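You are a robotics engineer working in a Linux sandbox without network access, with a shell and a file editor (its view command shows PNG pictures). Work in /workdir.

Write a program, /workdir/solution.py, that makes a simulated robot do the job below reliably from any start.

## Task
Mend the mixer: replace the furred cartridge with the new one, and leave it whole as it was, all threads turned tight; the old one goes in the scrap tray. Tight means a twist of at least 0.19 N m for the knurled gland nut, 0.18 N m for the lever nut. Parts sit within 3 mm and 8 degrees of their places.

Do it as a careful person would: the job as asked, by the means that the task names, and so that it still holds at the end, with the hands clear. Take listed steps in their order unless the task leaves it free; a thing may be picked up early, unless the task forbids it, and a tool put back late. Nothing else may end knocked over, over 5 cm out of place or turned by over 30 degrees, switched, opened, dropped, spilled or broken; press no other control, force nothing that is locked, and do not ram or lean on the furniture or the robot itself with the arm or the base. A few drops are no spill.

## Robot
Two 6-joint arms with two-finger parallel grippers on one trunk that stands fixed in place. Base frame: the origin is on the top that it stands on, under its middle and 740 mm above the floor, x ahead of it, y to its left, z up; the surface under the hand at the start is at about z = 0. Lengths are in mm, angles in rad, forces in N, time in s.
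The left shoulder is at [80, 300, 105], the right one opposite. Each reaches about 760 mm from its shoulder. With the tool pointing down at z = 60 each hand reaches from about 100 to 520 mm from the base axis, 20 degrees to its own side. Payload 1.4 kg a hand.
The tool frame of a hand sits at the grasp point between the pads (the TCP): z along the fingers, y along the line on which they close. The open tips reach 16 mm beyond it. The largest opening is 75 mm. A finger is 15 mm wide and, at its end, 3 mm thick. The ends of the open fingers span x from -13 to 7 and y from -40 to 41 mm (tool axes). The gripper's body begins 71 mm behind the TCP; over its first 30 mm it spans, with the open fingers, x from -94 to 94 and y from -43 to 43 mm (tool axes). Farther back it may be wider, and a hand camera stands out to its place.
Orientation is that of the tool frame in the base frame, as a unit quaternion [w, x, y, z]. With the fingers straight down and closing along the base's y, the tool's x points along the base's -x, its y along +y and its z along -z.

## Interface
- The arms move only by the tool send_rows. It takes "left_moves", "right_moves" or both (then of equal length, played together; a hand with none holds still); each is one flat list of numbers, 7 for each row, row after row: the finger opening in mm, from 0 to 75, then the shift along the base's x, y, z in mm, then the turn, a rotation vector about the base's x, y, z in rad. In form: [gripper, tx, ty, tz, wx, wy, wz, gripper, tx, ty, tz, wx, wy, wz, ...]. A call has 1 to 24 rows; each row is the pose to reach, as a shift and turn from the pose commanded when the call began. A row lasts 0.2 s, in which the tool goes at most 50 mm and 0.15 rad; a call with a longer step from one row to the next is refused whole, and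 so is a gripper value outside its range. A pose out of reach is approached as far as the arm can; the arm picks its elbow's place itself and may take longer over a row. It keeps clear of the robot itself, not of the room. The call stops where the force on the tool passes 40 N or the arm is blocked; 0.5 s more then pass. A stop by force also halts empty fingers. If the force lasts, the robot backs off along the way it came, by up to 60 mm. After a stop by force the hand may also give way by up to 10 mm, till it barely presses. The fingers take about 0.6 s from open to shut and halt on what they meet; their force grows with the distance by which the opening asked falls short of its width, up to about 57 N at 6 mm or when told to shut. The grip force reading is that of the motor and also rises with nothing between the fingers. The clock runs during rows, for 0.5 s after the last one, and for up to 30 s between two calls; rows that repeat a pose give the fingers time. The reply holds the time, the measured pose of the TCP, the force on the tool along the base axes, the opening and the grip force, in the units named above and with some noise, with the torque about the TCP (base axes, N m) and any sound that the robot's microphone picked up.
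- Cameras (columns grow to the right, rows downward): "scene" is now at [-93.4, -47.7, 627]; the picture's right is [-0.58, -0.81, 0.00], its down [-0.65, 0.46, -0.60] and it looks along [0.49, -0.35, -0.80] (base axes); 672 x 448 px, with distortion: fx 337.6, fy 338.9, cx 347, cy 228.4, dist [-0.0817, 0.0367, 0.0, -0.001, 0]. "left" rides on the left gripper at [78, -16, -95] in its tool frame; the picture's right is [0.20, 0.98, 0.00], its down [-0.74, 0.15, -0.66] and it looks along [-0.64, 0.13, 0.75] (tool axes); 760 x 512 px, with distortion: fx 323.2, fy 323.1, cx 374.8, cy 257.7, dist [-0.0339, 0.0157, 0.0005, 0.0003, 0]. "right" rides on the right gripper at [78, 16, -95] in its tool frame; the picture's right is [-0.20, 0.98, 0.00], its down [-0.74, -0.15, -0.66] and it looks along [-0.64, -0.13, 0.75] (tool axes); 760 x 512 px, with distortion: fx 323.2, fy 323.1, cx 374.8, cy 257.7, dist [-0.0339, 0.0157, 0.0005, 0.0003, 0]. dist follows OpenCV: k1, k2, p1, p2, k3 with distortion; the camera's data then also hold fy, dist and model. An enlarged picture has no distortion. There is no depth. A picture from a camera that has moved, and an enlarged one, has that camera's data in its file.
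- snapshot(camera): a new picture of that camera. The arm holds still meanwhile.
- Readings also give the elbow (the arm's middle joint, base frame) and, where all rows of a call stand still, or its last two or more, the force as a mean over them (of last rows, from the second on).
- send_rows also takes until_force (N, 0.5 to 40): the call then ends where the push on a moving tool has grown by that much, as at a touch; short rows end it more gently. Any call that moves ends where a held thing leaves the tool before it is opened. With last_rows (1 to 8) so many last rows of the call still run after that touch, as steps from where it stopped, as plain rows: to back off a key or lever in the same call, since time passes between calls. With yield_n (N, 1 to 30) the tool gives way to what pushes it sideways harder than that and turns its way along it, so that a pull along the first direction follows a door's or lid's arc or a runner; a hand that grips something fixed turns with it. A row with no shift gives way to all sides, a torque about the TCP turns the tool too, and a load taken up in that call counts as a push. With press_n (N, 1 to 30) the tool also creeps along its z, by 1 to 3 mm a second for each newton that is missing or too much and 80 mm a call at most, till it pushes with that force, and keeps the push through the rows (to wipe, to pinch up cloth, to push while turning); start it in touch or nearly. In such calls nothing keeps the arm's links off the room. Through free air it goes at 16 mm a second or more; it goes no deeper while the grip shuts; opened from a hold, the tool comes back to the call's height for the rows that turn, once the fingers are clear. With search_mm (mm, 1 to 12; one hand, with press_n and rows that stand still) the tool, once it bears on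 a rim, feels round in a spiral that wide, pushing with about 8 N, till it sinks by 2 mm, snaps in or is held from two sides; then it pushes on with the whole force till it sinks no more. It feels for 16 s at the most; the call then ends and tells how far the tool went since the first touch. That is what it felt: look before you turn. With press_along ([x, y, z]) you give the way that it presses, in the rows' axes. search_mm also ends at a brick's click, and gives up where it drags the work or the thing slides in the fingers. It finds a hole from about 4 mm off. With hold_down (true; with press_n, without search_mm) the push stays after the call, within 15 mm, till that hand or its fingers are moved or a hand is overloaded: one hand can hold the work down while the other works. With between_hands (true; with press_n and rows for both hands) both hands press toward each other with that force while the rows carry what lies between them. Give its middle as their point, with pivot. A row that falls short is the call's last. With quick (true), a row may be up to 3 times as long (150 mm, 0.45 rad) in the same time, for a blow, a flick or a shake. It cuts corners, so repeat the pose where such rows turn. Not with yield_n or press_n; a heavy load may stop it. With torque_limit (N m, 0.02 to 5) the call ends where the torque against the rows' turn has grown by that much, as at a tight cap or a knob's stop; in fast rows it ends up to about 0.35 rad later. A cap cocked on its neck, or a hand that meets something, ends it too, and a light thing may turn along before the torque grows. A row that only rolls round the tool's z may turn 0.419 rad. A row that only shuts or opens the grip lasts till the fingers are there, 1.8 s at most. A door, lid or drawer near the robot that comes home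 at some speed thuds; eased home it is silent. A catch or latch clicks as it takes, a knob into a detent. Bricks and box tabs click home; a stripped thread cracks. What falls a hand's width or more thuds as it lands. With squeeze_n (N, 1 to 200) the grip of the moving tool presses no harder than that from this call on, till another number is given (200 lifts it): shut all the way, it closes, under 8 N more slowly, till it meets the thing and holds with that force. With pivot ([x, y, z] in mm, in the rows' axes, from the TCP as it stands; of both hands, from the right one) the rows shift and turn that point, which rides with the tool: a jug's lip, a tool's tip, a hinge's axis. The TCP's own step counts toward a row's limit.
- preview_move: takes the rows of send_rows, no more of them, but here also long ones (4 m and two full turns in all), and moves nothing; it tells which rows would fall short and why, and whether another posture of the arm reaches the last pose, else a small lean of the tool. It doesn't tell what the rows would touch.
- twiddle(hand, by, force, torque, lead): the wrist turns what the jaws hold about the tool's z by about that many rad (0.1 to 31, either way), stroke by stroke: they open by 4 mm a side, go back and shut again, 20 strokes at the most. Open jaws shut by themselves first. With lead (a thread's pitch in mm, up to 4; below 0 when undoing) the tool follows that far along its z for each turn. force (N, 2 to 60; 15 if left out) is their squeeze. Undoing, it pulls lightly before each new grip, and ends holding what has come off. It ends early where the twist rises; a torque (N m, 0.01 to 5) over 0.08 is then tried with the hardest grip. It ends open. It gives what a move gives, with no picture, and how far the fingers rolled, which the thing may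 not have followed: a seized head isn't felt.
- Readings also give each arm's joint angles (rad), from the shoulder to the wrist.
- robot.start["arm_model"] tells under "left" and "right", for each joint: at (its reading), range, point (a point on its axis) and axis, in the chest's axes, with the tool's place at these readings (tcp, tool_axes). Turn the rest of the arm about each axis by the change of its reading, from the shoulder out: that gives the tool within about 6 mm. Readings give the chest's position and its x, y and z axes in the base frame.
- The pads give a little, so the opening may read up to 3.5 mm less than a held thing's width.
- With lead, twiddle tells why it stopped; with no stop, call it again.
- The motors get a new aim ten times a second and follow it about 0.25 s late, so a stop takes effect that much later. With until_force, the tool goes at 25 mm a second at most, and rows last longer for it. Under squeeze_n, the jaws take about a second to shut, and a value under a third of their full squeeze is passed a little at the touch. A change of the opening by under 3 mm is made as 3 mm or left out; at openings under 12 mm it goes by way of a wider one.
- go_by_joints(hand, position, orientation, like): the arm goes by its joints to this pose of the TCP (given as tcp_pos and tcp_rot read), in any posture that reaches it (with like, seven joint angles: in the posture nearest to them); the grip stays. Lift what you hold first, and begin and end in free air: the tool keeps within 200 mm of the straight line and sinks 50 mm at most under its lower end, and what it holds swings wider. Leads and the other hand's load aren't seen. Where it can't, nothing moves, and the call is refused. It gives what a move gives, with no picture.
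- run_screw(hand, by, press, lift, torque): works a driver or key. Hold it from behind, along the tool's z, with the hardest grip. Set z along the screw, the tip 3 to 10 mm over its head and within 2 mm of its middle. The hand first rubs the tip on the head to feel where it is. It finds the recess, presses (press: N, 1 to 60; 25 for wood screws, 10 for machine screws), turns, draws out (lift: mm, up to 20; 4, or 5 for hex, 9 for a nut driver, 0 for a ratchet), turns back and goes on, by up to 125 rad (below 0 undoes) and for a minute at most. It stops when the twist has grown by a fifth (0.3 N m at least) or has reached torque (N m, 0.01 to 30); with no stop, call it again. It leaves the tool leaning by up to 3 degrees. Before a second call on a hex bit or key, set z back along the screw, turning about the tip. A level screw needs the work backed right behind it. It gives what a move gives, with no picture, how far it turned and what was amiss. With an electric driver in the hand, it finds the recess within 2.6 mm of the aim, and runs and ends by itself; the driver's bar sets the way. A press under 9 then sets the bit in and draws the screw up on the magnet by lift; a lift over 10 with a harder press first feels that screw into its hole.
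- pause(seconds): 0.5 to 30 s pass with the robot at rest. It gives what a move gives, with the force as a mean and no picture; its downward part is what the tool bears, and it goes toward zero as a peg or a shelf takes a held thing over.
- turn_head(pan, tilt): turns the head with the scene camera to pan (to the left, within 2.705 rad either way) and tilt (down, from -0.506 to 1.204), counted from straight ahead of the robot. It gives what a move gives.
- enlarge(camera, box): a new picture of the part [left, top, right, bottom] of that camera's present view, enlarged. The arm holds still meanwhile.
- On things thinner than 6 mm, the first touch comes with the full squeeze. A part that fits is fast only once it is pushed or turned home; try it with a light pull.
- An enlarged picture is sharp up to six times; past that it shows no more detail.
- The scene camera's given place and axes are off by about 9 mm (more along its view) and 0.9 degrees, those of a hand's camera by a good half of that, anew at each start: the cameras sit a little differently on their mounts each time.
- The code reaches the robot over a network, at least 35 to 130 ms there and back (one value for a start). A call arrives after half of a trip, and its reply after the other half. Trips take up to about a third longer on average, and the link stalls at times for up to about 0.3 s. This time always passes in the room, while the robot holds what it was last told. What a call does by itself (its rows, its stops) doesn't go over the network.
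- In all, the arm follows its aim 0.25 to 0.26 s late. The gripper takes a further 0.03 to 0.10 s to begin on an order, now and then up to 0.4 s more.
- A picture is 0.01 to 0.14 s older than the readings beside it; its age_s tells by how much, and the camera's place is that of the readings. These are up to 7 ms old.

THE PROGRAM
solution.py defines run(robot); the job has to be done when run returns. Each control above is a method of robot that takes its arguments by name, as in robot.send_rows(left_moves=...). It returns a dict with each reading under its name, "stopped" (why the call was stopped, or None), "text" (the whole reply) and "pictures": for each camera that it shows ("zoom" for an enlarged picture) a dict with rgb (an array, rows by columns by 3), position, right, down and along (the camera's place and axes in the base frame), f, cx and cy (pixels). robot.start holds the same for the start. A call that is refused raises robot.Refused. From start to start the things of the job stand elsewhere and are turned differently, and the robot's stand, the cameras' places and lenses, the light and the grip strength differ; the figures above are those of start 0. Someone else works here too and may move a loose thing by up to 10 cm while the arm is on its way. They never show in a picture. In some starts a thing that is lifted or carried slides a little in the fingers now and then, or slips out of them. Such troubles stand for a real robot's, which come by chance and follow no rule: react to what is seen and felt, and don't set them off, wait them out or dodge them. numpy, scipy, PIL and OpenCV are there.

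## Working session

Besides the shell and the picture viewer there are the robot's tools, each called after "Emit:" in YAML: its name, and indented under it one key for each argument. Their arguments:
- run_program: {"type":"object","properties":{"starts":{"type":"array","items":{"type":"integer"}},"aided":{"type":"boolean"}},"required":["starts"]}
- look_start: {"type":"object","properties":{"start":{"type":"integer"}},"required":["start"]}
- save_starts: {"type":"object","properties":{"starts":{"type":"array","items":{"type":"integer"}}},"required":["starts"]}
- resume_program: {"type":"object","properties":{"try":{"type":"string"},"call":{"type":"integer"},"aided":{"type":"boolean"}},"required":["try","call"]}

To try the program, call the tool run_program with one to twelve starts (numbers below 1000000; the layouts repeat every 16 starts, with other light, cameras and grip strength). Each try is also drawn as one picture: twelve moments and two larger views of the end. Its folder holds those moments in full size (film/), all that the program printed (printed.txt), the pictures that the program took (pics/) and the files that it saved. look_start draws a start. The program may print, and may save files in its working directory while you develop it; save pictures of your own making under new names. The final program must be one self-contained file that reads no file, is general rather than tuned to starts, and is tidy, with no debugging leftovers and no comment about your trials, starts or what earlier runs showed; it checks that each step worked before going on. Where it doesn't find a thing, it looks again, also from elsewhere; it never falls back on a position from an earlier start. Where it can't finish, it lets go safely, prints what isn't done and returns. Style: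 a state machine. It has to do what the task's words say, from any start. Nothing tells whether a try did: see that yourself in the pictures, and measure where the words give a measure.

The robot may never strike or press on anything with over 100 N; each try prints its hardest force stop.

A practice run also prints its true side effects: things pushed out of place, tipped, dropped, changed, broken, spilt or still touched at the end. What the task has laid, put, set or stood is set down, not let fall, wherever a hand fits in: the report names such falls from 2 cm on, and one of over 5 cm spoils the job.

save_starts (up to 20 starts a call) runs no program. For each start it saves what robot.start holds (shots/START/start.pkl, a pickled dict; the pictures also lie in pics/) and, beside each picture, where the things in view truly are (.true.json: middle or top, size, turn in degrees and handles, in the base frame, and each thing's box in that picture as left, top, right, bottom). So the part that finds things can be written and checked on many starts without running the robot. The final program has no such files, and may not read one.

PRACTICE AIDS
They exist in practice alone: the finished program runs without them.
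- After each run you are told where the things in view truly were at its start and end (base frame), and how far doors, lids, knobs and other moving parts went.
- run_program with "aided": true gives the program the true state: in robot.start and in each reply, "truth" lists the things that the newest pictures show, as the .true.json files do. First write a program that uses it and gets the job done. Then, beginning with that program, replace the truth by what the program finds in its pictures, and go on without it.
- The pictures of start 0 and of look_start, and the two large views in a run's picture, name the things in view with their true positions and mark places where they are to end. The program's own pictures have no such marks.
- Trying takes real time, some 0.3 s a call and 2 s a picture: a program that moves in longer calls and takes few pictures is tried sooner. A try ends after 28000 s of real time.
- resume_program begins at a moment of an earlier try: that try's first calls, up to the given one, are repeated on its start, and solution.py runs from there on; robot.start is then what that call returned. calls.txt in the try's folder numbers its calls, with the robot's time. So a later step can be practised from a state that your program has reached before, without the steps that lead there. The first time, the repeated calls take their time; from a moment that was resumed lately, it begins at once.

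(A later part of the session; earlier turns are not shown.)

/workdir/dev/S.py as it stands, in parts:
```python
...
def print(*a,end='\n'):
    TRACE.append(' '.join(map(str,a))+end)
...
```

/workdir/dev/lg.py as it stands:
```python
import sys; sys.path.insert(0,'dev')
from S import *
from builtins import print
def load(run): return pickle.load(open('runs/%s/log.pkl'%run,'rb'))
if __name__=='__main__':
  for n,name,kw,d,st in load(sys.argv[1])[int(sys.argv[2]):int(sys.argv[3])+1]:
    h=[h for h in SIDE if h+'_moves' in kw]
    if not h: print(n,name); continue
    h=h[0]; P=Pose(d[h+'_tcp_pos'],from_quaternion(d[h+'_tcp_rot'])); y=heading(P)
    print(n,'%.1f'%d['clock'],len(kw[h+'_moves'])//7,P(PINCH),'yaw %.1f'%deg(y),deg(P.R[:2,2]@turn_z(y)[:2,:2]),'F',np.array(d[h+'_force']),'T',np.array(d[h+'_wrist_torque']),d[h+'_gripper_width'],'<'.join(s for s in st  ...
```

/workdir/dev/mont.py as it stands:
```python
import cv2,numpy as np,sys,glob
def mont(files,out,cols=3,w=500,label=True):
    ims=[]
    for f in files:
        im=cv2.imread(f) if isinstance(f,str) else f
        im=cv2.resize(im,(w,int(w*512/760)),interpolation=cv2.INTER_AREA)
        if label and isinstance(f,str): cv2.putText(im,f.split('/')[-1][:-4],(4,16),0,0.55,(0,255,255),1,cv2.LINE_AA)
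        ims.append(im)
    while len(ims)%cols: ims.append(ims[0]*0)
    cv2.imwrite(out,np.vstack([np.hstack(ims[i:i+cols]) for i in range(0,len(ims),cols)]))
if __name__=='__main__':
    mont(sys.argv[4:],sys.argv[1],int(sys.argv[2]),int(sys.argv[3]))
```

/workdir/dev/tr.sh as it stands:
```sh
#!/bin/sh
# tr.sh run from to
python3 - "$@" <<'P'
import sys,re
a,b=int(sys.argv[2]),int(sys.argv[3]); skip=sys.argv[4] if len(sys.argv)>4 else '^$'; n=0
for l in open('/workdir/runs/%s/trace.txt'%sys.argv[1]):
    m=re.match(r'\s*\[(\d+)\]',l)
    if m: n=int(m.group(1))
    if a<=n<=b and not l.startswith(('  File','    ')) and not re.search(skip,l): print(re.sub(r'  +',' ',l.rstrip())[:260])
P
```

```bash
cd /workdir; python3 dev/lg.py 025_start0 668 734 | cut -c1-140
```

```text
668 1072.9 5 [253.93 -73.63 126.7 ] yaw 21.4 [14.14 -0.47] F [-1.7 -2.1  1.1] T [ 0.03 -0.01  0.1 ] 24.8 follow<screw<tighten<run<run<<modul
669 1074.5 5 [254.38 -73.52 126.51] yaw 10.6 [14.26 -0.07] F [-1.9 -4.2 -1. ] T [ 0.4  -0.2   0.12] 24.8 follow<screw<tighten<run<run<<modul
670 1076.0 4 [254.57 -73.77 126.42] yaw 0.9 [14.44  0.34] F [-2.5 -2.5 -0.5] T [ 0.01 -0.08  0.1 ] 24.8 follow<screw<tighten<run<run<<module
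671 1077.7 5 [254.81 -74.06 126.21] yaw -9.8 [14.2   0.87] F [-3.7 -1.8  0. ] T [-0.13 -0.05  0.08] 25.0 follow<screw<tighten<run<run<<modul
672 1079.3 5 [254.68 -74.41 126.1 ] yaw -21.8 [14.1  1.3] F [-3.  -3.6  0.7] T [ 0.31 -0.22  0.08] 25.0 follow<screw<tighten<run<run<<module
673 1081.0 5 [253.79 -73.61 126.  ] yaw -33.3 [14.06  1.8 ] F [-1.4 -4.3  0.4] T [0.12 0.04 0.06] 25.0 follow<screw<tighten<run<run<<module>
674 1082.6 5 [253.69 -74.32 125.79] yaw -45.7 [13.74  1.93] F [-3.3 -4.3  1.1] T [ 0.48 -0.39  0.09] 25.0 follow<screw<tighten<run<run<<modu
675 1084.3 5 [253.2  -74.1  125.76] yaw -56.6 [13.17  2.4 ] F [-0.6 -3.1  0.3] T [ 0.1  -0.03  0.1 ] 25.0 follow<screw<tighten<run<run<<modu
676 1085.2 1 [253.51 -74.53 126.07] yaw -56.5 [13.33  2.35] F [-0.4 -1.9  0.2] T [ 0.04 -0.06  0.02] 25.0 bear<let_go<regrip<tighten<run<run
677 1086.2 1 [253.53 -74.31 126.17] yaw -56.5 [13.28  2.44] F [ 0.3 -0.5 -0.2] T [-0.03 -0.03 -0.01] 46.0 grip<let_go<regrip<tighten<run
678 1090.7 19 [252.73 -74.91 126.78] yaw 159.4 [ 9.51 -0.59] F [-2.  -1.8 -2.8] T [0.03 0.06 0.  ] 46.0 follow<swing<regrip<tighten<run<run
679 1091.8 1 [252.64 -75.77 127.07] yaw 159.3 [ 9.36 -0.38] F [-1.7 -1.3  0.7] T [-0.07  0.01  0.04] 24.5 grip<close_on<regrip<tighten<run
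680 1093.5 5 [251.28 -74.1  127.29] yaw 149.2 [ 9.82 -0.84] F [2.  1.6 3.1] T [ 0.23 -0.12  0.19] 24.5 follow<screw<tighten<run<run<<module>
681 1094.9 4 [252.44 -74.93 127.1 ] yaw 142.8 [10.01 -1.08] F [2.6 3.  3.9] T [-0.18  0.14  0.15] 24.5 follow<screw<tighten<run<run<<module>
682 1096.4 4 [252.72 -75.19 127.2 ] yaw 134.5 [ 9.94 -1.27] F [3.8 4.3 4.3] T [-0.25  0.21  0.2 ] 24.5 follow<screw<tighten<run<run<<module>
683 1097.8 4 [252.6  -75.   127.11] yaw 129.0 [10.19 -1.45] F [1.3 2.4 3.1] T [ 0.   -0.04  0.17] 24.5 follow<screw<tighten<run<run<<module>
684 1099.3 4 [252.46 -74.89 127.12] yaw 121.9 [10.44 -1.63] F [1.  2.9 3.1] T [ 0.16 -0.1   0.15] 24.5 follow<screw<tighten<run<run<<module>
685 1100.8 4 [252.47 -74.79 127.14] yaw 113.9 [10.83 -1.78] F [1.5 3.9 4.5] T [-0.21  0.25  0.13] 24.5 follow<screw<tighten<run<run<<module>
686 1102.2 4 [252.45 -74.63 127.16] yaw 104.9 [11.22 -1.86] F [0.8 1.7 3.4] T [ 0.1  -0.15  0.14] 24.5 follow<screw<tighten<run<run<<module>
687 1103.7 4 [252.34 -74.65 127.17] yaw 96.5 [11.52 -1.92] F [0.2 1.6 2.8] T [ 0.08 -0.32  0.17] 24.5 follow<screw<tighten<run<run<<module>
688 1105.2 4 [252.3  -74.51 127.29] yaw 89.5 [11.85 -2.1 ] F [0.5 2.7 4. ] T [-0.03 -0.17  0.19] 24.5 follow<screw<tighten<run<run<<module>
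689 1106.6 4 [252.44 -74.55 127.2 ] yaw 83.8 [11.98 -1.99] F [0.6 3.  3.1] T [-0.04 -0.42  0.22] 24.5 follow<screw<tighten<run<run<<module>
690 1108.1 4 [252.54 -74.37 127.  ] yaw 79.1 [12.17 -1.89] F [2.5 2.3 4.2] T [-0.04  0.35  0.19] 24.5 follow<screw<tighten<run<run<<module>
691 1109.6 4 [252.6  -74.37 127.03] yaw 73.1 [12.63 -1.69] F [2.9 3.2 4.7] T [-0.02  0.33  0.19] 24.5 follow<screw<tighten<run<run<<module>
692 1111.0 4 [252.67 -74.2  127.03] yaw 67.2 [12.67 -1.69] F [2.1 2.1 3.3] T [-0.1  -0.31  0.25] 24.5 follow<screw<tighten<run<run<<module>
693 1112.7 4 [252.51 -74.06 126.93] yaw 64.0 [12.78 -1.65] F [0.9 2.4 3.8] T [-0.09 -0.22  0.22] 24.5 follow<screw<tighten<run<run<<module>
694 1114.2 4 [252.64 -74.1  126.96] yaw 59.7 [13.21 -1.65] F [2.  2.9 3.7] T [0.05 0.18 0.23] 24.5 follow<screw<tighten<run<run<<module>
695 1115.6 4 [252.94 -73.91 126.65] yaw 55.6 [13.15 -1.39] F [-3.4 -3.4  0.4] T [-0.08 -0.27  0.2 ] 24.5 follow<screw<tighten<run<run<<modul
696 1117.1 4 [252.68 -73.96 126.97] yaw 50.4 [13.42 -1.39] F [0.6 2.8 4.1] T [-0.17 -0.19  0.23] 24.5 follow<screw<tighten<run<run<<module>
697 1118.6 4 [252.74 -73.8  127.07] yaw 46.6 [13.49 -1.45] F [1.7 2.1 4.2] T [-0.06 -0.03  0.27] 24.5 follow<screw<tighten<run<run<<module>
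698 1119.8 3 [252.81 -73.76 126.97] yaw 44.6 [13.57 -1.36] F [1.8 2.4 4.6] T [-0.1   0.04  0.24] 24.5 follow<screw<tighten<run<run<<module>
699 1121.5 4 [252.8  -73.74 126.98] yaw 41.3 [13.68 -1.12] F [1.  3.5 3.5] T [-0.07  0.07  0.26] 24.5 follow<screw<tighten<run<run<<module>
700 1123.0 4 [252.87 -73.81 126.98] yaw 39.1 [13.76 -1.01] F [1.3 1.3 4.3] T [-0.04  0.02  0.27] 24.5 follow<screw<tighten<run<run<<module>
701 1124.2 3 [252.72 -73.8  126.18] yaw 37.0 [13.71 -0.97] F [-0.8 -1.8  4.3] T [-0.02  0.1   0.27] 24.5 follow<screw<tighten<run<run<<modul
702 1125.5 3 [252.16 -72.63 127.19] yaw 35.5 [13.83 -0.82] F [ 1.7 -0.8 -3.2] T [0.21 0.17 0.23] 24.5 follow<screw<tighten<run<run<<module>
703 1127.0 4 [253.08 -73.86 126.89] yaw 31.5 [14.   -0.63] F [1.9 1.3 3.6] T [0.13 0.08 0.26] 24.5 follow<screw<tighten<run<run<<module>
704 1128.4 4 [252.12 -72.66 126.79] yaw 29.6 [13.95 -0.62] F [-1.  -3.1 -0.9] T [0.3  0.2  0.26] 24.5 follow<screw<tighten<run<run<<module>
705 1129.9 4 [253.06 -74.07 126.39] yaw 27.2 [13.91 -0.55] F [-1.   0.1  3. ] T [0.01 0.06 0.26] 24.5 follow<screw<tighten<run<run<<module>
706 1131.3 4 [252.05 -72.64 126.8 ] yaw 24.9 [14.11 -0.42] F [-0.7 -3.7  0. ] T [0.28 0.16 0.22] 24.5 follow<screw<tighten<run<run<<module>
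707 1132.8 4 [253.41 -73.76 126.4 ] yaw 20.4 [14.03 -0.32] F [-1.9 -2.7 -0.1] T [0.13 0.01 0.27] 24.5 follow<screw<tighten<run<run<<module>
708 1134.1 3 [252.55 -73.1  126.9 ] yaw 18.9 [14.15 -0.16] F [4. 1. 4.] T [0.36 0.17 0.23] 24.5 follow<screw<tighten<run<run<<module>
709 1135.6 4 [253.59 -74.07 126.5 ] yaw 15.2 [14.1  -0.04] F [-1.7 -2.5  0.5] T [ 0.1  -0.03  0.3 ] 24.5 follow<screw<tighten<run<run<<modul
710 1136.8 3 [252.75 -72.83 126.51] yaw 13.9 [14.31 -0.02] F [-1.7 -4.2 -0.4] T [0.39 0.02 0.22] 24.5 follow<screw<tighten<run<run<<module>
711 1138.3 4 [253.76 -73.85 126.3 ] yaw 9.7 [14.15  0.05] F [-2.2 -2.4  0.1] T [-0.12 -0.17  0.29] 24.5 follow<screw<tighten<run<run<<module
712 1139.6 3 [252.1  -72.8  126.91] yaw 8.6 [14.26  0.07] F [3.3 0.7 3.5] T [0.37 0.15 0.32] 24.5 follow<screw<tighten<run<run<<module>
713 1140.8 3 [253.4  -73.77 126.81] yaw 7.1 [14.25  0.14] F [2.3 3.  4.1] T [0.05 0.08 0.27] 24.5 follow<screw<tighten<run<run<<module>
714 1142.1 3 [252.53 -72.91 126.61] yaw 5.7 [14.35  0.3 ] F [3.9 1.3 4.2] T [0.32 0.18 0.3 ] 24.5 follow<screw<tighten<run<run<<module>
715 1143.4 3 [253.44 -73.59 126.31] yaw 3.9 [14.35  0.42] F [-2.6 -3.3 -0.5] T [0.34 0.01 0.3 ] 24.5 follow<screw<tighten<run<run<<module>
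716 1144.7 3 [252.34 -72.75 126.61] yaw 2.5 [14.33  0.48] F [-1.5 -4.9 -0.2] T [0.39 0.07 0.28] 24.5 follow<screw<tighten<run<run<<module>
717 1145.9 3 [253.75 -74.05 126.41] yaw 0.9 [14.33  0.45] F [-2.1 -4.1 -0.9] T [ 0.29 -0.03  0.27] 24.5 follow<screw<tighten<run<run<<module
718 1147.3 3 [252.85 -72.82 126.31] yaw -0.6 [14.32  0.52] F [-2.1 -5.7 -0.2] T [ 0.49 -0.01  0.32] 24.5 follow<screw<tighten<run<run<<modul
719 1148.5 3 [253.95 -73.98 126.91] yaw -2.1 [14.31  0.6 ] F [-1.  -1.3 -1.8] T [ 0.05 -0.03  0.31] 24.5 follow<screw<tighten<run<run<<modul
720 1149.8 3 [252.52 -72.82 126.11] yaw -3.3 [14.19  0.73] F [ 0.6 -2.   5. ] T [0.24 0.03 0.27] 24.5 follow<screw<tighten<run<run<<module>
721 1151.2 3 [254.05 -74.   126.41] yaw -5.3 [14.3   0.88] F [-2.2 -3.5 -0.2] T [ 0.16 -0.02  0.31] 24.5 follow<screw<tighten<run<run<<modul
722 1152.4 3 [252.65 -72.89 126.41] yaw -6.7 [14.3   0.83] F [-1.8 -4.8 -0.3] T [ 0.43 -0.01  0.31] 24.5 follow<screw<tighten<run<run<<modul
723 1153.7 3 [253.97 -73.96 126.42] yaw -8.2 [14.41  0.9 ] F [-2.9 -4.1  0. ] T [ 0.28 -0.1   0.32] 24.5 follow<screw<tighten<run<run<<modul
724 1154.9 3 [252.8  -72.87 126.41] yaw -9.5 [14.2   0.71] F [-2.8 -5.7 -0.5] T [ 0.43 -0.11  0.26] 24.5 follow<screw<tighten<run<run<<modul
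725 1156.4 4 [253.69 -73.96 126.61] yaw -11.8 [14.19  0.88] F [3.7 3.8 3. ] T [-0.16  0.11  0.31] 24.5 follow<screw<tighten<run<run<<module>
726 1157.7 3 [252.49 -72.8  126.61] yaw -13.2 [14.19  1.05] F [3.3 1.  2.7] T [0.31 0.02 0.31] 24.5 follow<screw<tighten<run<run<<module>
727 1158.9 3 [254.   -74.27 126.61] yaw -14.4 [14.3   1.11] F [2.2 3.6 2. ] T [-0.41  0.15  0.27] 24.5 follow<screw<tighten<run<run<<module>
728 1160.2 3 [252.94 -72.96 126.3 ] yaw -15.3 [14.11  0.85] F [-1.6 -5.6  0.4] T [ 0.41 -0.16  0.43] 24.5 follow<screw<tighten<run<run<<modu
729 1161.1 1 [253.54 -73.44 126.4 ] yaw -15.4 [14.1   0.97] F [-1.2 -0.3 -1. ] T [ 0.04 -0.07  0.09] 24.5 bear<let_go<tighten<run<run<<modul
730 1162.4 1 [253.54 -73.44 126.4 ] yaw -15.4 [14.1   0.97] F [-0.4  0.  -0.1] T [ 0.02  0.   -0.01] 45.5 grip<let_go<tighten<run<run
731 1164.7 8 [251.45 -73.22 126.83] yaw 49.9 [12.78 -1.66] F [2.2 2.3 1.9] T [-0.06 -0.01  0.01] 45.5 follow<swing<tighten<run<run<<module>
732 1166.3 5 [251.82 -73.27 149.02] yaw 50.1 [12.53 -1.68] F [-2.3 -3.7 -2.3] T [ 0.   -0.03 -0.07] 45.5 follow<slide<rise<back_off<tighten<
733 snapshot
734 enlarge
```

```bash
cd /workdir; python3 dev/lg.py 025_start13 31 41| cut -c1-160; echo; dev/tr.sh 025_start1 290 310 xxx | cut -c1-170; echo; dev/tr.sh 025_start2 365 400 xxx | cut -c1-170;  python3 dev/lg.py 025_start2 378 386| cut -c1-160; python3 - <<'E'
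import pickle
L=pickle.load(open('/workdir/runs/025_start13/log.pkl','rb'))
for i in (46,164,165,166,177): print(i,L[i][2].keys(),L[i][3]['clock'],L[i][3]['right_gripper_force'],L[i][3]['right_gripper_width'])
E
```

```text
31 39.2 1 [ 304.08 -184.55  118.96] yaw 26.8 [ 9.06 -0.39] F [0.7 1.2 0.2] T [-0.03  0.02  0.01] 24.3 grip<close_on<take_hold<run<run
32 43.5 18 [ 299.72 -183.12  119.84] yaw 124.6 [12.52  3.56] F [-4.8 -1.7  0.3] T [ 0.3  -0.43 -0.08] 24.3 follow<screw<undo<run<run<<module>
33 44.2 1 [ 299.18 -182.8   119.95] yaw 124.6 [12.72  3.67] F [-0.9  0.4 -0.3] T [ 0.05 -0.21 -0.02] 24.3 bear<let_go<regrip<undo<run<run
34 45.2 1 [ 295.86 -185.17  120.66] yaw 124.3 [12.74  4.35] F [-0.9 -0.1  0.9] T [-0.06  0.01 -0.01] 45.4 grip<let_go<regrip<undo<run
35 49.2 17 [ 301.91 -190.66  118.77] yaw -68.1 [13.04 -3.78] F [-3.2 -2.2 -1.3] T [ 0.02 -0.02  0.05] 45.4 follow<swing<regrip<undo<run<run
36 50.5 3 [ 302.76 -186.32  120.12] yaw -67.3 [12.23 -2.92] F [0.4 0.3 0.3] T [-0.04  0.   -0.05] 45.4 settle<regrip<undo<run<run
37 51.7 3 [ 303.68 -184.4   119.19] yaw -67.2 [11.79 -2.68] F [0.8 0.4 1.4] T [-0.01  0.02 -0.03] 45.4 settle<regrip<undo<run<run
38 52.8 1 [ 300.55 -185.16  119.4 ] yaw -67.0 [11.81 -3.35] F [0.7 0.3 1.6] T [ 0.21 -0.29 -0.03] 24.3 grip<close_on<regrip<undo<run
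39 56.8 17 [ 301.35 -185.32  119.44] yaw 29.1 [ 8.42 -0.76] F [3.8 2.1 3.8] T [-0.12  0.12 -0.07] 24.3 follow<screw<undo<run<run<<module>
40 60.8 17 [ 301.71 -185.48  119.98] yaw 124.4 [11.57  2.72] F [-3.1 -0.8 -0.4] T [-0.17  0.14  0.01] 24.3 follow<screw<undo<run<run<<module>
41 61.5 1 [ 301.29 -185.41  120.08] yaw 124.5 [11.52  2.81] F [-0.7  1.7  0. ] T [-0.3   0.3   0.01] 24.3 bear<let_go<regrip<undo<run<run

 [290] board True [-1.22 -0.18 -0.81 0.09 0.22 -0.14]
 [293] settle 3 [-1.54 1.37 -3.24 0.67 -0.14 0.18]
 [295] board True [ 0.15 0.09 0.43 -0.06 -0.07 -0.01]
 [301] settle 6 [-1.03 -0.31 -3.1 0.67 -0.15 0.18]
 [302] stopped in row 1 (left hand): the held thing left the tool; the commanded pose is now the measured one
[302] TROUBLE stopped in row 1 (left hand): the held thing left the tool; the commanded pose is now the ['_run_code', 'take_hold', 'close_on', 'grip', 'send']
take_hold: stopped in row 1 (left hand): the held thing left the tool; the commanded pose is now the measured one
[302] 514s == recover ['fur']
 [304] grip 41 -> 40.9 [347.54 121.56 81.22] F [0. 0.2 0.4] T [0. 0.01 0.01]
[305] 519s == take_hold ['fur']
 [307] board True [-0.43 -0.67 -0.44 -0.05 0.1 -0.15]
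 [307] settle 0 [-0.31 0.4 -0.09 0.32 0.62 -0.16]
 [309] board True [ 0.39 0.45 0.55 0. -0.12 0.06]
 [309] settle 0 [-0.12 -0.21 -0.39 0.13 0.05 -0.07]
 [310] grip 0 -> 22.9 [347.14 123.65 80.5 ] F [-0.6 0.2 3.3] T [ 0.05 0.04 -0.01]
[310] 525s == pull_off ['fur']
ribs 27.6

 [366] settle 3 [-1.12 -1.13 -2.89 -0.66 -0.12 0.24]
 [368] board True [-0.69 0.16 -1.07 -0.12 0.08 0.13]
 [369] hold gland nut moved [ 0.07 0.02 -0.02 0.07 -0.06 -0. ] e0.74 w49.2 TRUE d[ 0.26 -0.22 -0.39] yaw 0.0 tilt 1
 [372] settle 3 [-0.08 0.11 -0.02 -0.38 -0.35 -0.1 ]
gate 34 0 26.6 [-1.66 -2.17 0. -0.74 -0.21 0.01] [2.1 5. 0.8]
 [380] settle 6 [-1.16 0.01 0.4 0.4 0.17 -0.09]
gate 12 0 4.1 [-1.45 -0.1 0. 0.43 0.26 -0.07] [1.6 3.1 1.9]
 [383] stopped in row 19 (right hand): the held thing left the tool; the commanded pose is now the measured one
[383] TROUBLE stopped in row 19 (right hand): the held thing left the tool; the commanded pose is now th ['_run_code', 'start_thread', 'screw', 'follow', 'send']
start_thread: stopped in row 19 (right hand): the held thing left the tool; the commanded pose is now the measured one
[383] 603s == recover ['gla']
 [385] grip 19 -> 19.1 [237.01 86.28 77.65] F [-0.7 -1.6 0.7] T [-0.02 -0.06 -0.01]
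[386] 607s == take_hold ['gla']
 [388] board True [ 0.04 -0.18 -0.07 -0.02 0.03 -0.05]
 [389] settle 1 [-0.48 0.51 -1.32 0.33 -0.44 0.21]
 [391] board True [ 0.1 -0.08 0.69 0.04 -0.07 0.07]
 [397] settle 6 [-0.12 -0.72 -1.24 0.15 -0.46 -0.08]
 [398] grip 0 -> 49.0 [198.18 87.55 69.82] F [2.2 3.1 1.5] T [0.03 0.36 0.02]
[398] 625s == tighten ['gla']
0.23:0.08:1.2 0.45:0.05:0.9 0.70:0.11:1.2 0.89:0.05:1.1 1.14:0.00:1.0 1.39:0.01:0.4 1.65:0.09:0.4 [407] grip 70 -> 70.2 [197.79 86.75 69.08] F [-0.2 0.4 -0.3] T [ 0.04 -0
378 592.9 3 [200.27  82.56  87.26] yaw 68.2 [11.49  0.49] F [1.3 1.1 0.5] T [-0.02  0.03  0.05] 49.2 settle<pass_gate<fit<run<run
379 594.1 3 [201.69  81.89  87.17] yaw 67.9 [11.48  0.92] F [ 0.5  1.  -0.6] T [0.03 0.04 0.05] 49.2 settle<pass_gate<fit<run<run
380 595.3 3 [200.44  82.22  87.37] yaw 67.9 [11.51  1.17] F [0.9 2.2 0.3] T [-0.02  0.03 -0.02] 49.2 settle<pass_gate<fit<run<run
381 597.1 6 [200.22  82.44  76.17] yaw 67.9 [11.57  1.26] F [1.6 3.1 1.9] T [-0.13  0.    0.  ] 49.2 follow<slide<rise<pass_gate<fit<run
382 598.5 4 [200.74  82.52  75.77] yaw 67.9 [11.51  1.17] F [-2.1 -2.8  1.5] T [ 0.01  0.07 -0.06] 49.2 follow<slide<fit<run<run<<module>
383 603.1 19 [239.31  78.71  82.54] yaw 175.3 [4.33 0.75] F [ 0.6  0.8 -0.3] T [-0.02 -0.01 -0.05] 1.2 follow<screw<start_thread<run<run<<modul
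384 604.1 2 [239.86  78.58  82.63] yaw 175.3 [4.09 0.85] F [1.4 0.  0.4] T [ 0.04  0.01 -0.02] 1.2 bear<recover<run<run<<module><_run_code
385 605.1 1 [239.73  78.51  82.64] yaw 175.3 [4.21 0.74] F [-0.7 -1.6  0.7] T [-0.02 -0.06 -0.01] 19.1 grip<recover<run<run<<module>
386 606.7 5 [239.4   76.05 100.24] yaw 175.3 [4.3  1.43] F [-0.8 -5.8 -2.5] T [ 0.   -0.03 -0.01] 19.1 follow<slide<rise<withdraw<recover<run
46 dict_keys(['right_moves', 'squeeze_n']) 72.9 57.7 24.8
164 dict_keys(['right_moves', 'squeeze_n']) 257.5 15.9 48.3
165 dict_keys(['right_moves']) 258.4 0.8 36.7
166 dict_keys(['right_moves']) 259.3 16.1 32.9
177 dict_keys(['right_moves', 'squeeze_n']) 272.4 0.4 37.8
```

```bash
cd /workdir; python3 - <<'E'
import pickle
L=pickle.load(open('/workdir/runs/025_start2/log.pkl','rb'))
print(L[383][3]['text'])
L=pickle.load(open('/workdir/runs/025_start5/log.pkl','rb'))
print(L[218][3]['text'])
E
for s in 0 1 2 3 4 5 12 13; do echo == $s; dev/tr.sh 025_start$s 0 18 'xxx' | grep -i "point\|board" | cut -c1-150; done; dev/tr.sh 025_start5 205 222 xxx | cut -c1-170; python3 dev/lg.py 025_start5 212 220
```

```text
clock: 603.1
left_tcp_pos: [92.9, 506.4, 206.3]
left_tcp_rot: [0.079, -0.64, 0.761, 0.074]
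left_force: [0.1, -0.5, -0.3]
left_wrist_torque: [0.0, -0.03, -0.01]
left_gripper_width: 75.0
left_gripper_force: 0.1
left_joint angles: [-1.401, -0.215, 0.0, 1.672, 1.468, 1.581, -0.005]
left_elbow: [54.0, 264.0, 363.0]
right_tcp_pos: [240.3, 78.8, 95.5]
right_tcp_rot: [0.005, 0.998, -0.041, -0.038]
right_force: [0.6, 0.8, -0.3]
right_wrist_torque: [-0.02, -0.01, -0.05]
right_gripper_width: 1.2
right_gripper_force: 52.2
right_joint angles: [1.199, 0.569, 0.0, 1.199, 1.408, 1.503, -1.862]
right_elbow: [118.9, -148.9, 327.9]
right joints allow a turn about the tool's z of: [0.873, -0.175]
chest position: [0.0, -0.0, 105.0]
chest axes: [[1.0, 0.0, 0.0], [0.0, 1.0, 0.0], [0.0, 0.0, 1.0]]
head pan, tilt: [-0.098, 0.84]
stopped in row 19 (right hand): the held thing left the tool; the commanded pose is now the measured one
clock: 404.4
left_tcp_pos: [50.7, 509.1, 207.0]
left_tcp_rot: [-0.071, 0.714, -0.692, -0.084]
left_force: [-0.7, -0.8, -0.5]
left_wrist_torque: [0.02, -0.02, -0.02]
left_gripper_width: 74.9
left_gripper_force: 0.1
left_joint angles: [-1.602, -0.216, 0.0, 1.67, 1.468, 1.587, -0.002]
left_elbow: [61.1, 264.0, 363.0]
right_tcp_pos: [124.0, 10.2, 45.1]
right_tcp_rot: [0.064, -0.53, 0.843, 0.072]
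right_force: [0.1, 0.2, 2.3]
right_wrist_torque: [-0.01, 0.06, 0.03]
right_gripper_width: 18.0
right_gripper_force: 0.1
right_joint angles: [1.33, 0.199, 0.0, 1.913, 0.838, 1.557, 0.209]
right_elbow: [77.1, -230.0, 363.9]
right joints allow a turn about the tool's z of: [1.92, -1.571]
chest position: [0.0, 0.0, 105.1]
chest axes: [[1.0, 0.0, 0.0], [0.0, 1.0, 0.0], [0.0, 0.0, 1.0]]
head pan, tilt: [-0.127, 1.002]
stopped in row 13 (right hand): the held thing left the tool; the commanded pose is now the measured one
== 0
 [6] board False [0. 0. 0. 0. 0. 0.]
 [8] board True [ 2.85 -16.32 -3.48 -0.87 2.51 -0.35]
 [8] point [-0.83 0.27 -0.44] err [-0.89 0.25 0.56 1.29 -1.96 -0.43] [ 9.74 -11.5 0.12 2.28 -1.1 -1.44]
 [10] board True [ 0.3 -0.63 0.68 -0.03 -0.29 0.3 ]
 [10] point [ 0.28 0.35 -0.42] err [-1.26 0.98 -0.12 1.11 -1.93 -0.98] [ 6.04 -13.89 0.23 2.25 -1.07 -1.47]
 [12] board True [ 0.2 1.01 0.68 0.4 -0.18 0.11]
 [12] point [-0.25 -0.89 0.12] err [-1.25 0.76 -0.01 1.13 -2.03 -1.08] [ 6.87 -13.13 0.3 2.26 -1.02 -1.45]
== 1
 [6] board True [ 8.28 13.39 -1.37 0.32 0.5 0.11]
 [6] point [-0.72 -0.62 -0.55] err [-0.66 0.3 -0.06 0.63 -0.32 -0.57] [10.24 10.56 0.15 3.16 -3.14 -0.74]
 [8] board True [-0.76 -1.23 0.41 -0.09 0.04 -0.23]
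 [8] point [-0.01 0.13 -0.23] err [-0.51 -0.22 0.39 0.73 -0.34 -0.52] [12.53 9.62 0.08 3.17 -3.15 -0.71]
 [10] board True [ 0.41 0.89 -0.64 0.15 0.01 0.15]
 [10] point [ 0.26 -0.39 -0.43] err [-0.52 -0.53 0.74 0.71 -0.33 -0.53] [13.82 9.08 0.05 3.17 -3.16 -0.7 ]
 [12] board True [ 0.19 0.78 -0.23 0.12 0.02 0.04]
 [12] point [ 0.7 0.73 -0.54] err [-0.54 -0.48 0.72 0.77 -0.27 -0.53] [13.83 8.91 0.03 3.24 -3.17 -0.63]
== 2
 [7] board True [-7.91 10.92 -3.59 0.46 -0.54 2.01]
 [7] point [-0.17 0.17 -0.78] err [ 1.27 0.57 -0. -1.01 0.12 -0.77] [ -2.85 4.07 -0.16 -10.39 -0.56 4.69]
 [9] board True [ 0.08 -0.59 -0.11 -0.25 -0. 0.09]
 [9] point [ 0.03 0.28 -0.41] err [ 0.9 0.5 0.08 -1.01 0. -1.22] [ -4.8 4.89 -0.18 -10.4 -0.56 4.69]
 [11] board True [ 1.33 0.07 0.18 0.14 -0.18 -0.21]
 [11] point [ 0.27 0.79 -0.98] err [ 0.87 0.65 -0.14 -1. 0.05 -1.21] [ -4.91 4.18 -0.17 -10.41 -0.5 4.7 ]
 [13] board True [-0.76 0.52 1.02 0.33 -0.09 0.29]
 [13] point [ 0.29 -0.59 -0.24] err [ 0.8 0.54 -0.09 -1.06 0.04 -1.33] [ -5.4 4.48 -0.13 -10.45 -0.53 4.65]
== 3
 [6] board True [-7.5 -2.94 -1.93 -0.16 0.46 -0.58]
 [6] point [-0.79 0.07 -0.95] err [-0.17 -0.01 0.2 0.74 -0.21 0.49] [-2.85 -0.6 0.1 0.45 -3.72 2.77]
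 [8] board True [-0.61 -0.23 -0.68 -0.07 -0.03 0.09]
 [8] point [ 0.37 -0.45 -0.88] err [-0.16 0.15 0.13 0.71 -0.2 0.45] [-3.46 -0.98 0.2 0.46 -3.68 2.8 ]
 [10] board True [-0.16 0.46 0.02 -0.04 -0.15 0.32]
 [10] point [ 0.48 0.4 -0.88] err [-0.07 0.16 0.11 0.71 -0.16 0.4 ] [-3.49 -1.01 0.17 0.43 -3.65 2.78]
 [12] board True [ 0.41 0.13 0.14 0.12 -0.09 -0.04]
 [12] point [ 0.01 -0.26 -0.42] err [ 0.12 0.02 0.19 0.72 -0.13 0.53] [-2.54 -1.16 0.16 0.41 -3.63 2.76]
== 4
 [6] board True [-1.05 0.05 1.73 1.57 -1.35 -1.11]
 [6] point [ 0.09 0.83 -0.93] err [-0.56 -0.76 0.13 -1.24 -0.81 0.63] [-3.31 -3.67 -0.28 -7.59 3.42 7.71]
 [8] board True [-1.4 0.67 -0.45 0.02 0.14 0.04]
 [8] point [ 0.67 -0.81 -0.51] err [-0.83 -0.16 -0.16 -1.52 -0.89 0.4 ] [-6.62 -4.25 -0.13 -7.58 3.42 7.69]
 [10] board True [ 0.3 -0.21 0.3 -0.13 -0.28 0.27]
 [10] point [ 0.56 0.29 -0.58] err [-0.76 -0.18 -0.14 -1.6 -0.81 0.33] [-6.87 -4.33 -0.13 -7.62 3.5 7.68]
 [12] board True [-0.05 0. 0.04 0.07 0.01 -0.04]
 [12] point [-0.35 0.51 -0.25] err [-0.53 0.11 -0.34 -1.66 -0.78 0.53] [-7.33 -5.76 -0.09 -7.61 3.5 7.69]
== 5
 [7] board True [-6.22 4. -5.55 -1.28 -2.76 0.6 ]
 [7] point [-0.12 0.26 -0.88] err [ 0.99 0.66 0.38 -0.54 2.93 -0.2 ] [-9.93 3.42 -0.16 -7.93 -1.97 10.88]
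 [9] board True [-0.2 0.16 0.31 0.13 -0.25 0.22]
 [9] point [ 0.07 0.3 -0.56] err [ 0.99 0.68 0.32 -0.59 3.02 -0.33] [-10.57 3.18 -0.17 -7.93 -1.97 10.87]
 [11] board False [ 0.02 -0.21 -0.24 -0.03 0.11 -0.11]
 [18] board True [ 1.98 0.02 0.65 0.14 -0.22 -0.05]
== 12
 [6] board True [ 8.68 -5.72 -5.81 -1.75 1.38 -2.73]
 [6] point [-0.74 -0.82 -0.17] err [-1.5 0.79 0.33 1.43 0.1 1.21] [ 6.88 4.54 0.25 -3.6 1.42 -1.61]
 [8] board True [-1.05 -0.86 -0.31 -0.02 0.14 0.06]
 [8] point [ 0.21 -0.21 0.16] err [-1.13 1.11 0.02 1.47 0.12 1.56] [ 7.47 1.84 0.35 -3.63 1.49 -1.61]
 [10] board True [-0.22 0.58 -0.28 -0.02 -0.15 0.37]
 [10] point [ 0.26 0.13 -0.58] err [-1.04 1.09 0.06 1.48 0.16 1.51] [ 7.67 2.01 0.29 -3.66 1.49 -1.62]
 [12] board True [ 0.38 -0.1 0.38 0.12 -0.04 -0.11]
 [12] point [-0.16 -1.88 -0.92] err [-0.28 0.63 0.51 1.57 0.35 2.3 ] [12.64 2.04 0.43 -3.61 1.3 -1.67]
== 13
 [6] board True [-9.23 -4.44 8.95 2.25 -2.35 -1.76]
 [6] point [-0.74 0.08 -0.04] err [-0.92 -1.76 -0.78 -0.33 -1.01 1.09] [-9.48 -5.87 0.01 2.7 -0.37 -1.1 ]
 [9] board False [-0.02 -0. -0.03 -0.01 0. 0.02]
 [12] board True [-0.54 0.41 -0.71 -0.13 -0.04 0.27]
 [12] point [ 0.22 0.26 -0.38] err [-0.77 -0.96 -0.56 -1.23 -0.88 1.07] [-7.85 -9.48 -0.13 6.89 3.64 -4.93]
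 [14] board True [ 0.07 0.06 0.15 -0.02 -0.04 0.01]
 [14] point [-0.59 4.98 0.39] err [-0.71 0.78 -1.71 -1.79 -0.68 1.26] [-15.11 -13.15 0.1 7.13 3.14 -5.38]
[205] 383s == take_hold ['whi']
 [207] board True [-1.79 1.15 0.99 0.24 -0. 0.26]
 [208] settle 1 [ 0.57 0.98 0.59 -0.16 0.11 0.23]
 [210] board True [ 0.33 -0.25 -1.07 -0.12 0.05 -0.04]
 [213] settle 3 [-0.11 -0.24 0.8 -0.15 -0.16 0.07]
 [214] grip 0 -> 33.8 [202.13 82.91 80.79] F [0.4 0.7 1. ] T [-0.01 -0.02 0. ]
[214] 397s == pull_off ['whi']
 [217] hold white ring moved [-0.48 -0.04 -0.31 0.01 -0.38 -0. ] e0.94 w33.8 TRUE d[ 0.47 -1.09 -1.53] yaw 0.0 tilt 0
[217] 401s == park white ring ['fur']
 [218] stopped in row 13 (right hand): the held thing left the tool; the commanded pose is now the measured one
[218] TROUBLE stopped in row 13 (right hand): the held thing left the tool; the commanded pose is now th ['park', 'set_down', 'travel', 'follow', 'send']
park: stopped in row 13 (right hand): the held thing left the tool; the commanded pose is now the measured one
[218] 404s == recover white ring ['fur']
 [220] grip 18 -> 18.0 [129.89 12.14 26.41] F [0. 0.4 0.1] T [-0.03 -0.02 0.02]
[221] 409s == hunt ['fur']
[221] TROUBLE the white ring is lost ['_run_module_as_main', '_run_code', 'hunt']
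hunt: the white ring is lost
[221] 409s == recover ['fur']
212 393.5 3 [195.77  84.32  87.69] yaw 69.0 [11.62  3.18] F [0.3 0.9 1.2] T [ 0.02 -0.01 -0.03] 55.4 settle<approach<take_hold<run<run
213 394.7 3 [196.54  83.91  87.79] yaw 68.9 [11.68  2.88] F [0.7 1.7 0.9] T [ 0.02  0.02 -0.01] 55.4 settle<approach<take_hold<run<run
214 396.6 1 [196.21  83.91  87.79] yaw 69.0 [11.65  3.03] F [0.4 0.7 1. ] T [-0.01 -0.02  0.  ] 33.8 grip<close_on<take_hold<run<run
215 398.0 4 [195.79  83.94  92.87] yaw 68.9 [11.33  2.98] F [-1.5 -4.2 -2.2] T [ 0.05 -0.01  0.01] 33.8 follow<slide<pull<pull_off<run<run
216 400.6 10 [197.78  82.56 145.58] yaw 68.8 [11.4   3.08] F [-2.1 -5.  -2.9] T [-0.01  0.02 -0.01] 33.8 follow<slide<lift_clear<run<run<<module>
217 enlarge
218 404.4 13 [124.41  12.66  32.34] yaw 64.6 [10.56  3.01] F [0.1 0.2 2.3] T [-0.01  0.06  0.03] 18.0 follow<travel<set_down<park<run<run
219 405.4 2 [124.79  12.55  32.34] yaw 64.5 [10.47  3.08] F [ 0.2  0.2 -0.1] T [-0.01  0.04  0.02] 0.0 bear<recover<run<run<<module><_run_code
220 406.4 1 [125.09  12.65  32.34] yaw 64.5 [10.47  3.08] F [0.  0.4 0.1] T [-0.03 -0.02  0.02] 18.0 grip<recover<run<run<<module>
```

```bash
cd /workdir; dev/tr.sh 025_start2 560 572 xxx | cut -c1-170; dev/tr.sh 025_start4 460 480 xxx | cut -c1-170;  dev/tr.sh 025_start3 510 530 xxx | cut -c1-170; python3 dev/mont.py /tmp/m.png 3 600 runs/025_start2/o056*_find.jpg runs/025_start2/o0571_find.jpg runs/025_start4/o046*_find.jpg runs/025_start4/o0471_find.jpg runs/025_start3/o051*_find.jpg
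```

```text
 [561] board True [ 0.44 -0.84 0.84 -0.03 -0.03 -0.13]
seat red ring [ -0.87 -0.95 0.04 -0.04 -0.16 -159.58] 0.77 spindle [ -0.84 -0.9 -0.07 0.17 0.24 -178.04] 0.70
[562] 875s == fetch ['red']
 [564] find chrome sleeve True [323.87 -36.57 -1.69] yaw 20.5 e0.85 c1.00 TRUE d[-0.46 -4.3 -1.69] yaw 0.0 tilt 0
 [566] find chrome sleeve True [324.42 -36.38 -1.71] yaw 20.5 e0.84 c0.58 TRUE d[-0.01 -4.04 -1.71] yaw -0.0 tilt 0
 [569] settle 3 [-1.64 -1.95 -3.24 -0.41 0.05 -0.05]
 [571] find chrome sleeve False [322.86 -35.63 -2.45] yaw 20.5 e0.84 c0.00 TRUE d[-0.01 -4.04 -1.71] yaw -0.0 tilt 0
[571] TROUBLE the chrome sleeve is not where it was ['_run_module_as_main', '_run_code', 'fetch', 'approach']
fetch: the chrome sleeve is not where it was
[571] 886s == recover ['red']
 [462] grip 54 -> 54.1 [ 259.77 -178.84 91.24] F [ 0.2 0. -0.1] T [-0.02 0. 0.02]
 [464] board True [-0.13 0.5 0.12 0.11 0.01 0.05]
seat red ring [-0.09 -0.07 -0.09 -0.06 0.1 0.26] 0.80 spindle [ 0.36 -0.13 -0.15 0.13 -0.17 -0.64] 0.77
[465] 738s == fetch ['red']
 [467] find chrome sleeve True [ 335.57 -361.88 -0.26] yaw -43.2 e0.84 c1.00 TRUE d[-2.58 -4.19 -0.26] yaw -0.0 tilt 0
 [469] find chrome sleeve True [ 336.01 -361.26 -0.38] yaw -43.2 e0.86 c0.67 TRUE d[-2.15 -3.64 -0.38] yaw -0.0 tilt 0
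 [469] settle 0 [-1.1 -0.88 -0.01 -0.01 0.14 -0.02]
 [471] find chrome sleeve False [ 336.2 -359.51 -0.64] yaw -43.2 e0.86 c0.17 TRUE d[-2.15 -3.64 -0.38] yaw -0.0 tilt 0
[471] TROUBLE the chrome sleeve is not where it was ['_run_module_as_main', '_run_code', 'fetch', 'approach']
fetch: the chrome sleeve is not where it was
[471] 745s == recover ['red']
 [473] grip 93 -> 75.0 [ 334.21 -360.57 35.51] F [ 0.4 -0.9 0.3] T [-0.01 -0.01 0.02]
[474] 749s == fetch ['red']
 [476] find chrome sleeve True [ 336.65 -360.46 0.4 ] yaw -43.2 e0.85 c1.00 TRUE d[-1.59 -2.81 0.39] yaw -0.0 tilt 0
 [478] find chrome sleeve True [ 336.01 -360.27 -0.59] yaw -43.2 e0.86 c0.67 TRUE d[-2.14 -2.59 -0.59] yaw 0.0 tilt 0
 [478] settle 0 [ 0.27 0.27 -0.01 0.03 0.2 -0.06]
 [480] find chrome sleeve False [ 335.88 -360.87 -0.5 ] yaw -43.2 e0.84 c0.17 TRUE d[-2.14 -2.59 -0.59] yaw 0.0 tilt 0
[480] TROUBLE the chrome sleeve is not where it was ['_run_module_as_main', '_run_code', 'fetch', 'approach']
fetch: the chrome sleeve is not where it was
[480] 754s == recover ['red']
 [511] grip 75 -> 74.8 [ 297.29 -128.38 78.33] F [-0.3 0.4 0.1] T [ 0.02 -0.06 0. ]
 [513] board True [ 0.03 -0.32 0.28 0.01 0.01 -0.1 ]
seat chrome sleeve [-0.43 -0.71 0.32 -0.08 -0.06 -0.33] 0.85 spindle [ -0.89 -0.49 -0.13 -0.04 0.13 -178.26] 0.78
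[514] 790s == fetch ['chr']
 [516] find lever True [178.18 66. 3.94] yaw 72.4 e0.81 c1.00 TRUE d[-2.68 4.19 2.46] yaw 0.2 tilt 3
 [518] find lever False [179.82 66.06 3.37] yaw 72.4 e0.43 c1.00 TRUE d[-2.68 4.19 2.46] yaw 0.2 tilt 3
[518] TROUBLE the lever is not where it was ['_run_module_as_main', '_run_code', 'fetch', 'approach']
fetch: the lever is not where it was
[518] 795s == recover ['chr']
 [520] grip 68 -> 67.9 [176.62 63.84 34.7 ] F [-0.7 -0.2 -0.8] T [0.01 0.02 0.01]
[521] 800s == fetch ['chr']
 [523] find lever True [180.31 65.61 4.35] yaw 72.0 e0.83 c1.00 TRUE d[-0.74 3.85 2.83] yaw -0.1 tilt 3
 [525] find lever True [180.22 65.64 3.72] yaw 72.1 e0.71 c1.00 TRUE d[-0.79 3.86 2.17] yaw -0.1 tilt 3
 [525] settle 0 [-0.16 -1.58 -0.02 -0.47 0.18 -0.14]
 [527] find lever True [177.8 66.53 3.48] yaw 72.4 e0.72 c1.00 TRUE d[-3.06 4.72 2. ] yaw 0.3 tilt 3
 [530] settle 3 [ 0.18 0.48 0.25 0.39 0.1 -0.1 ]
```

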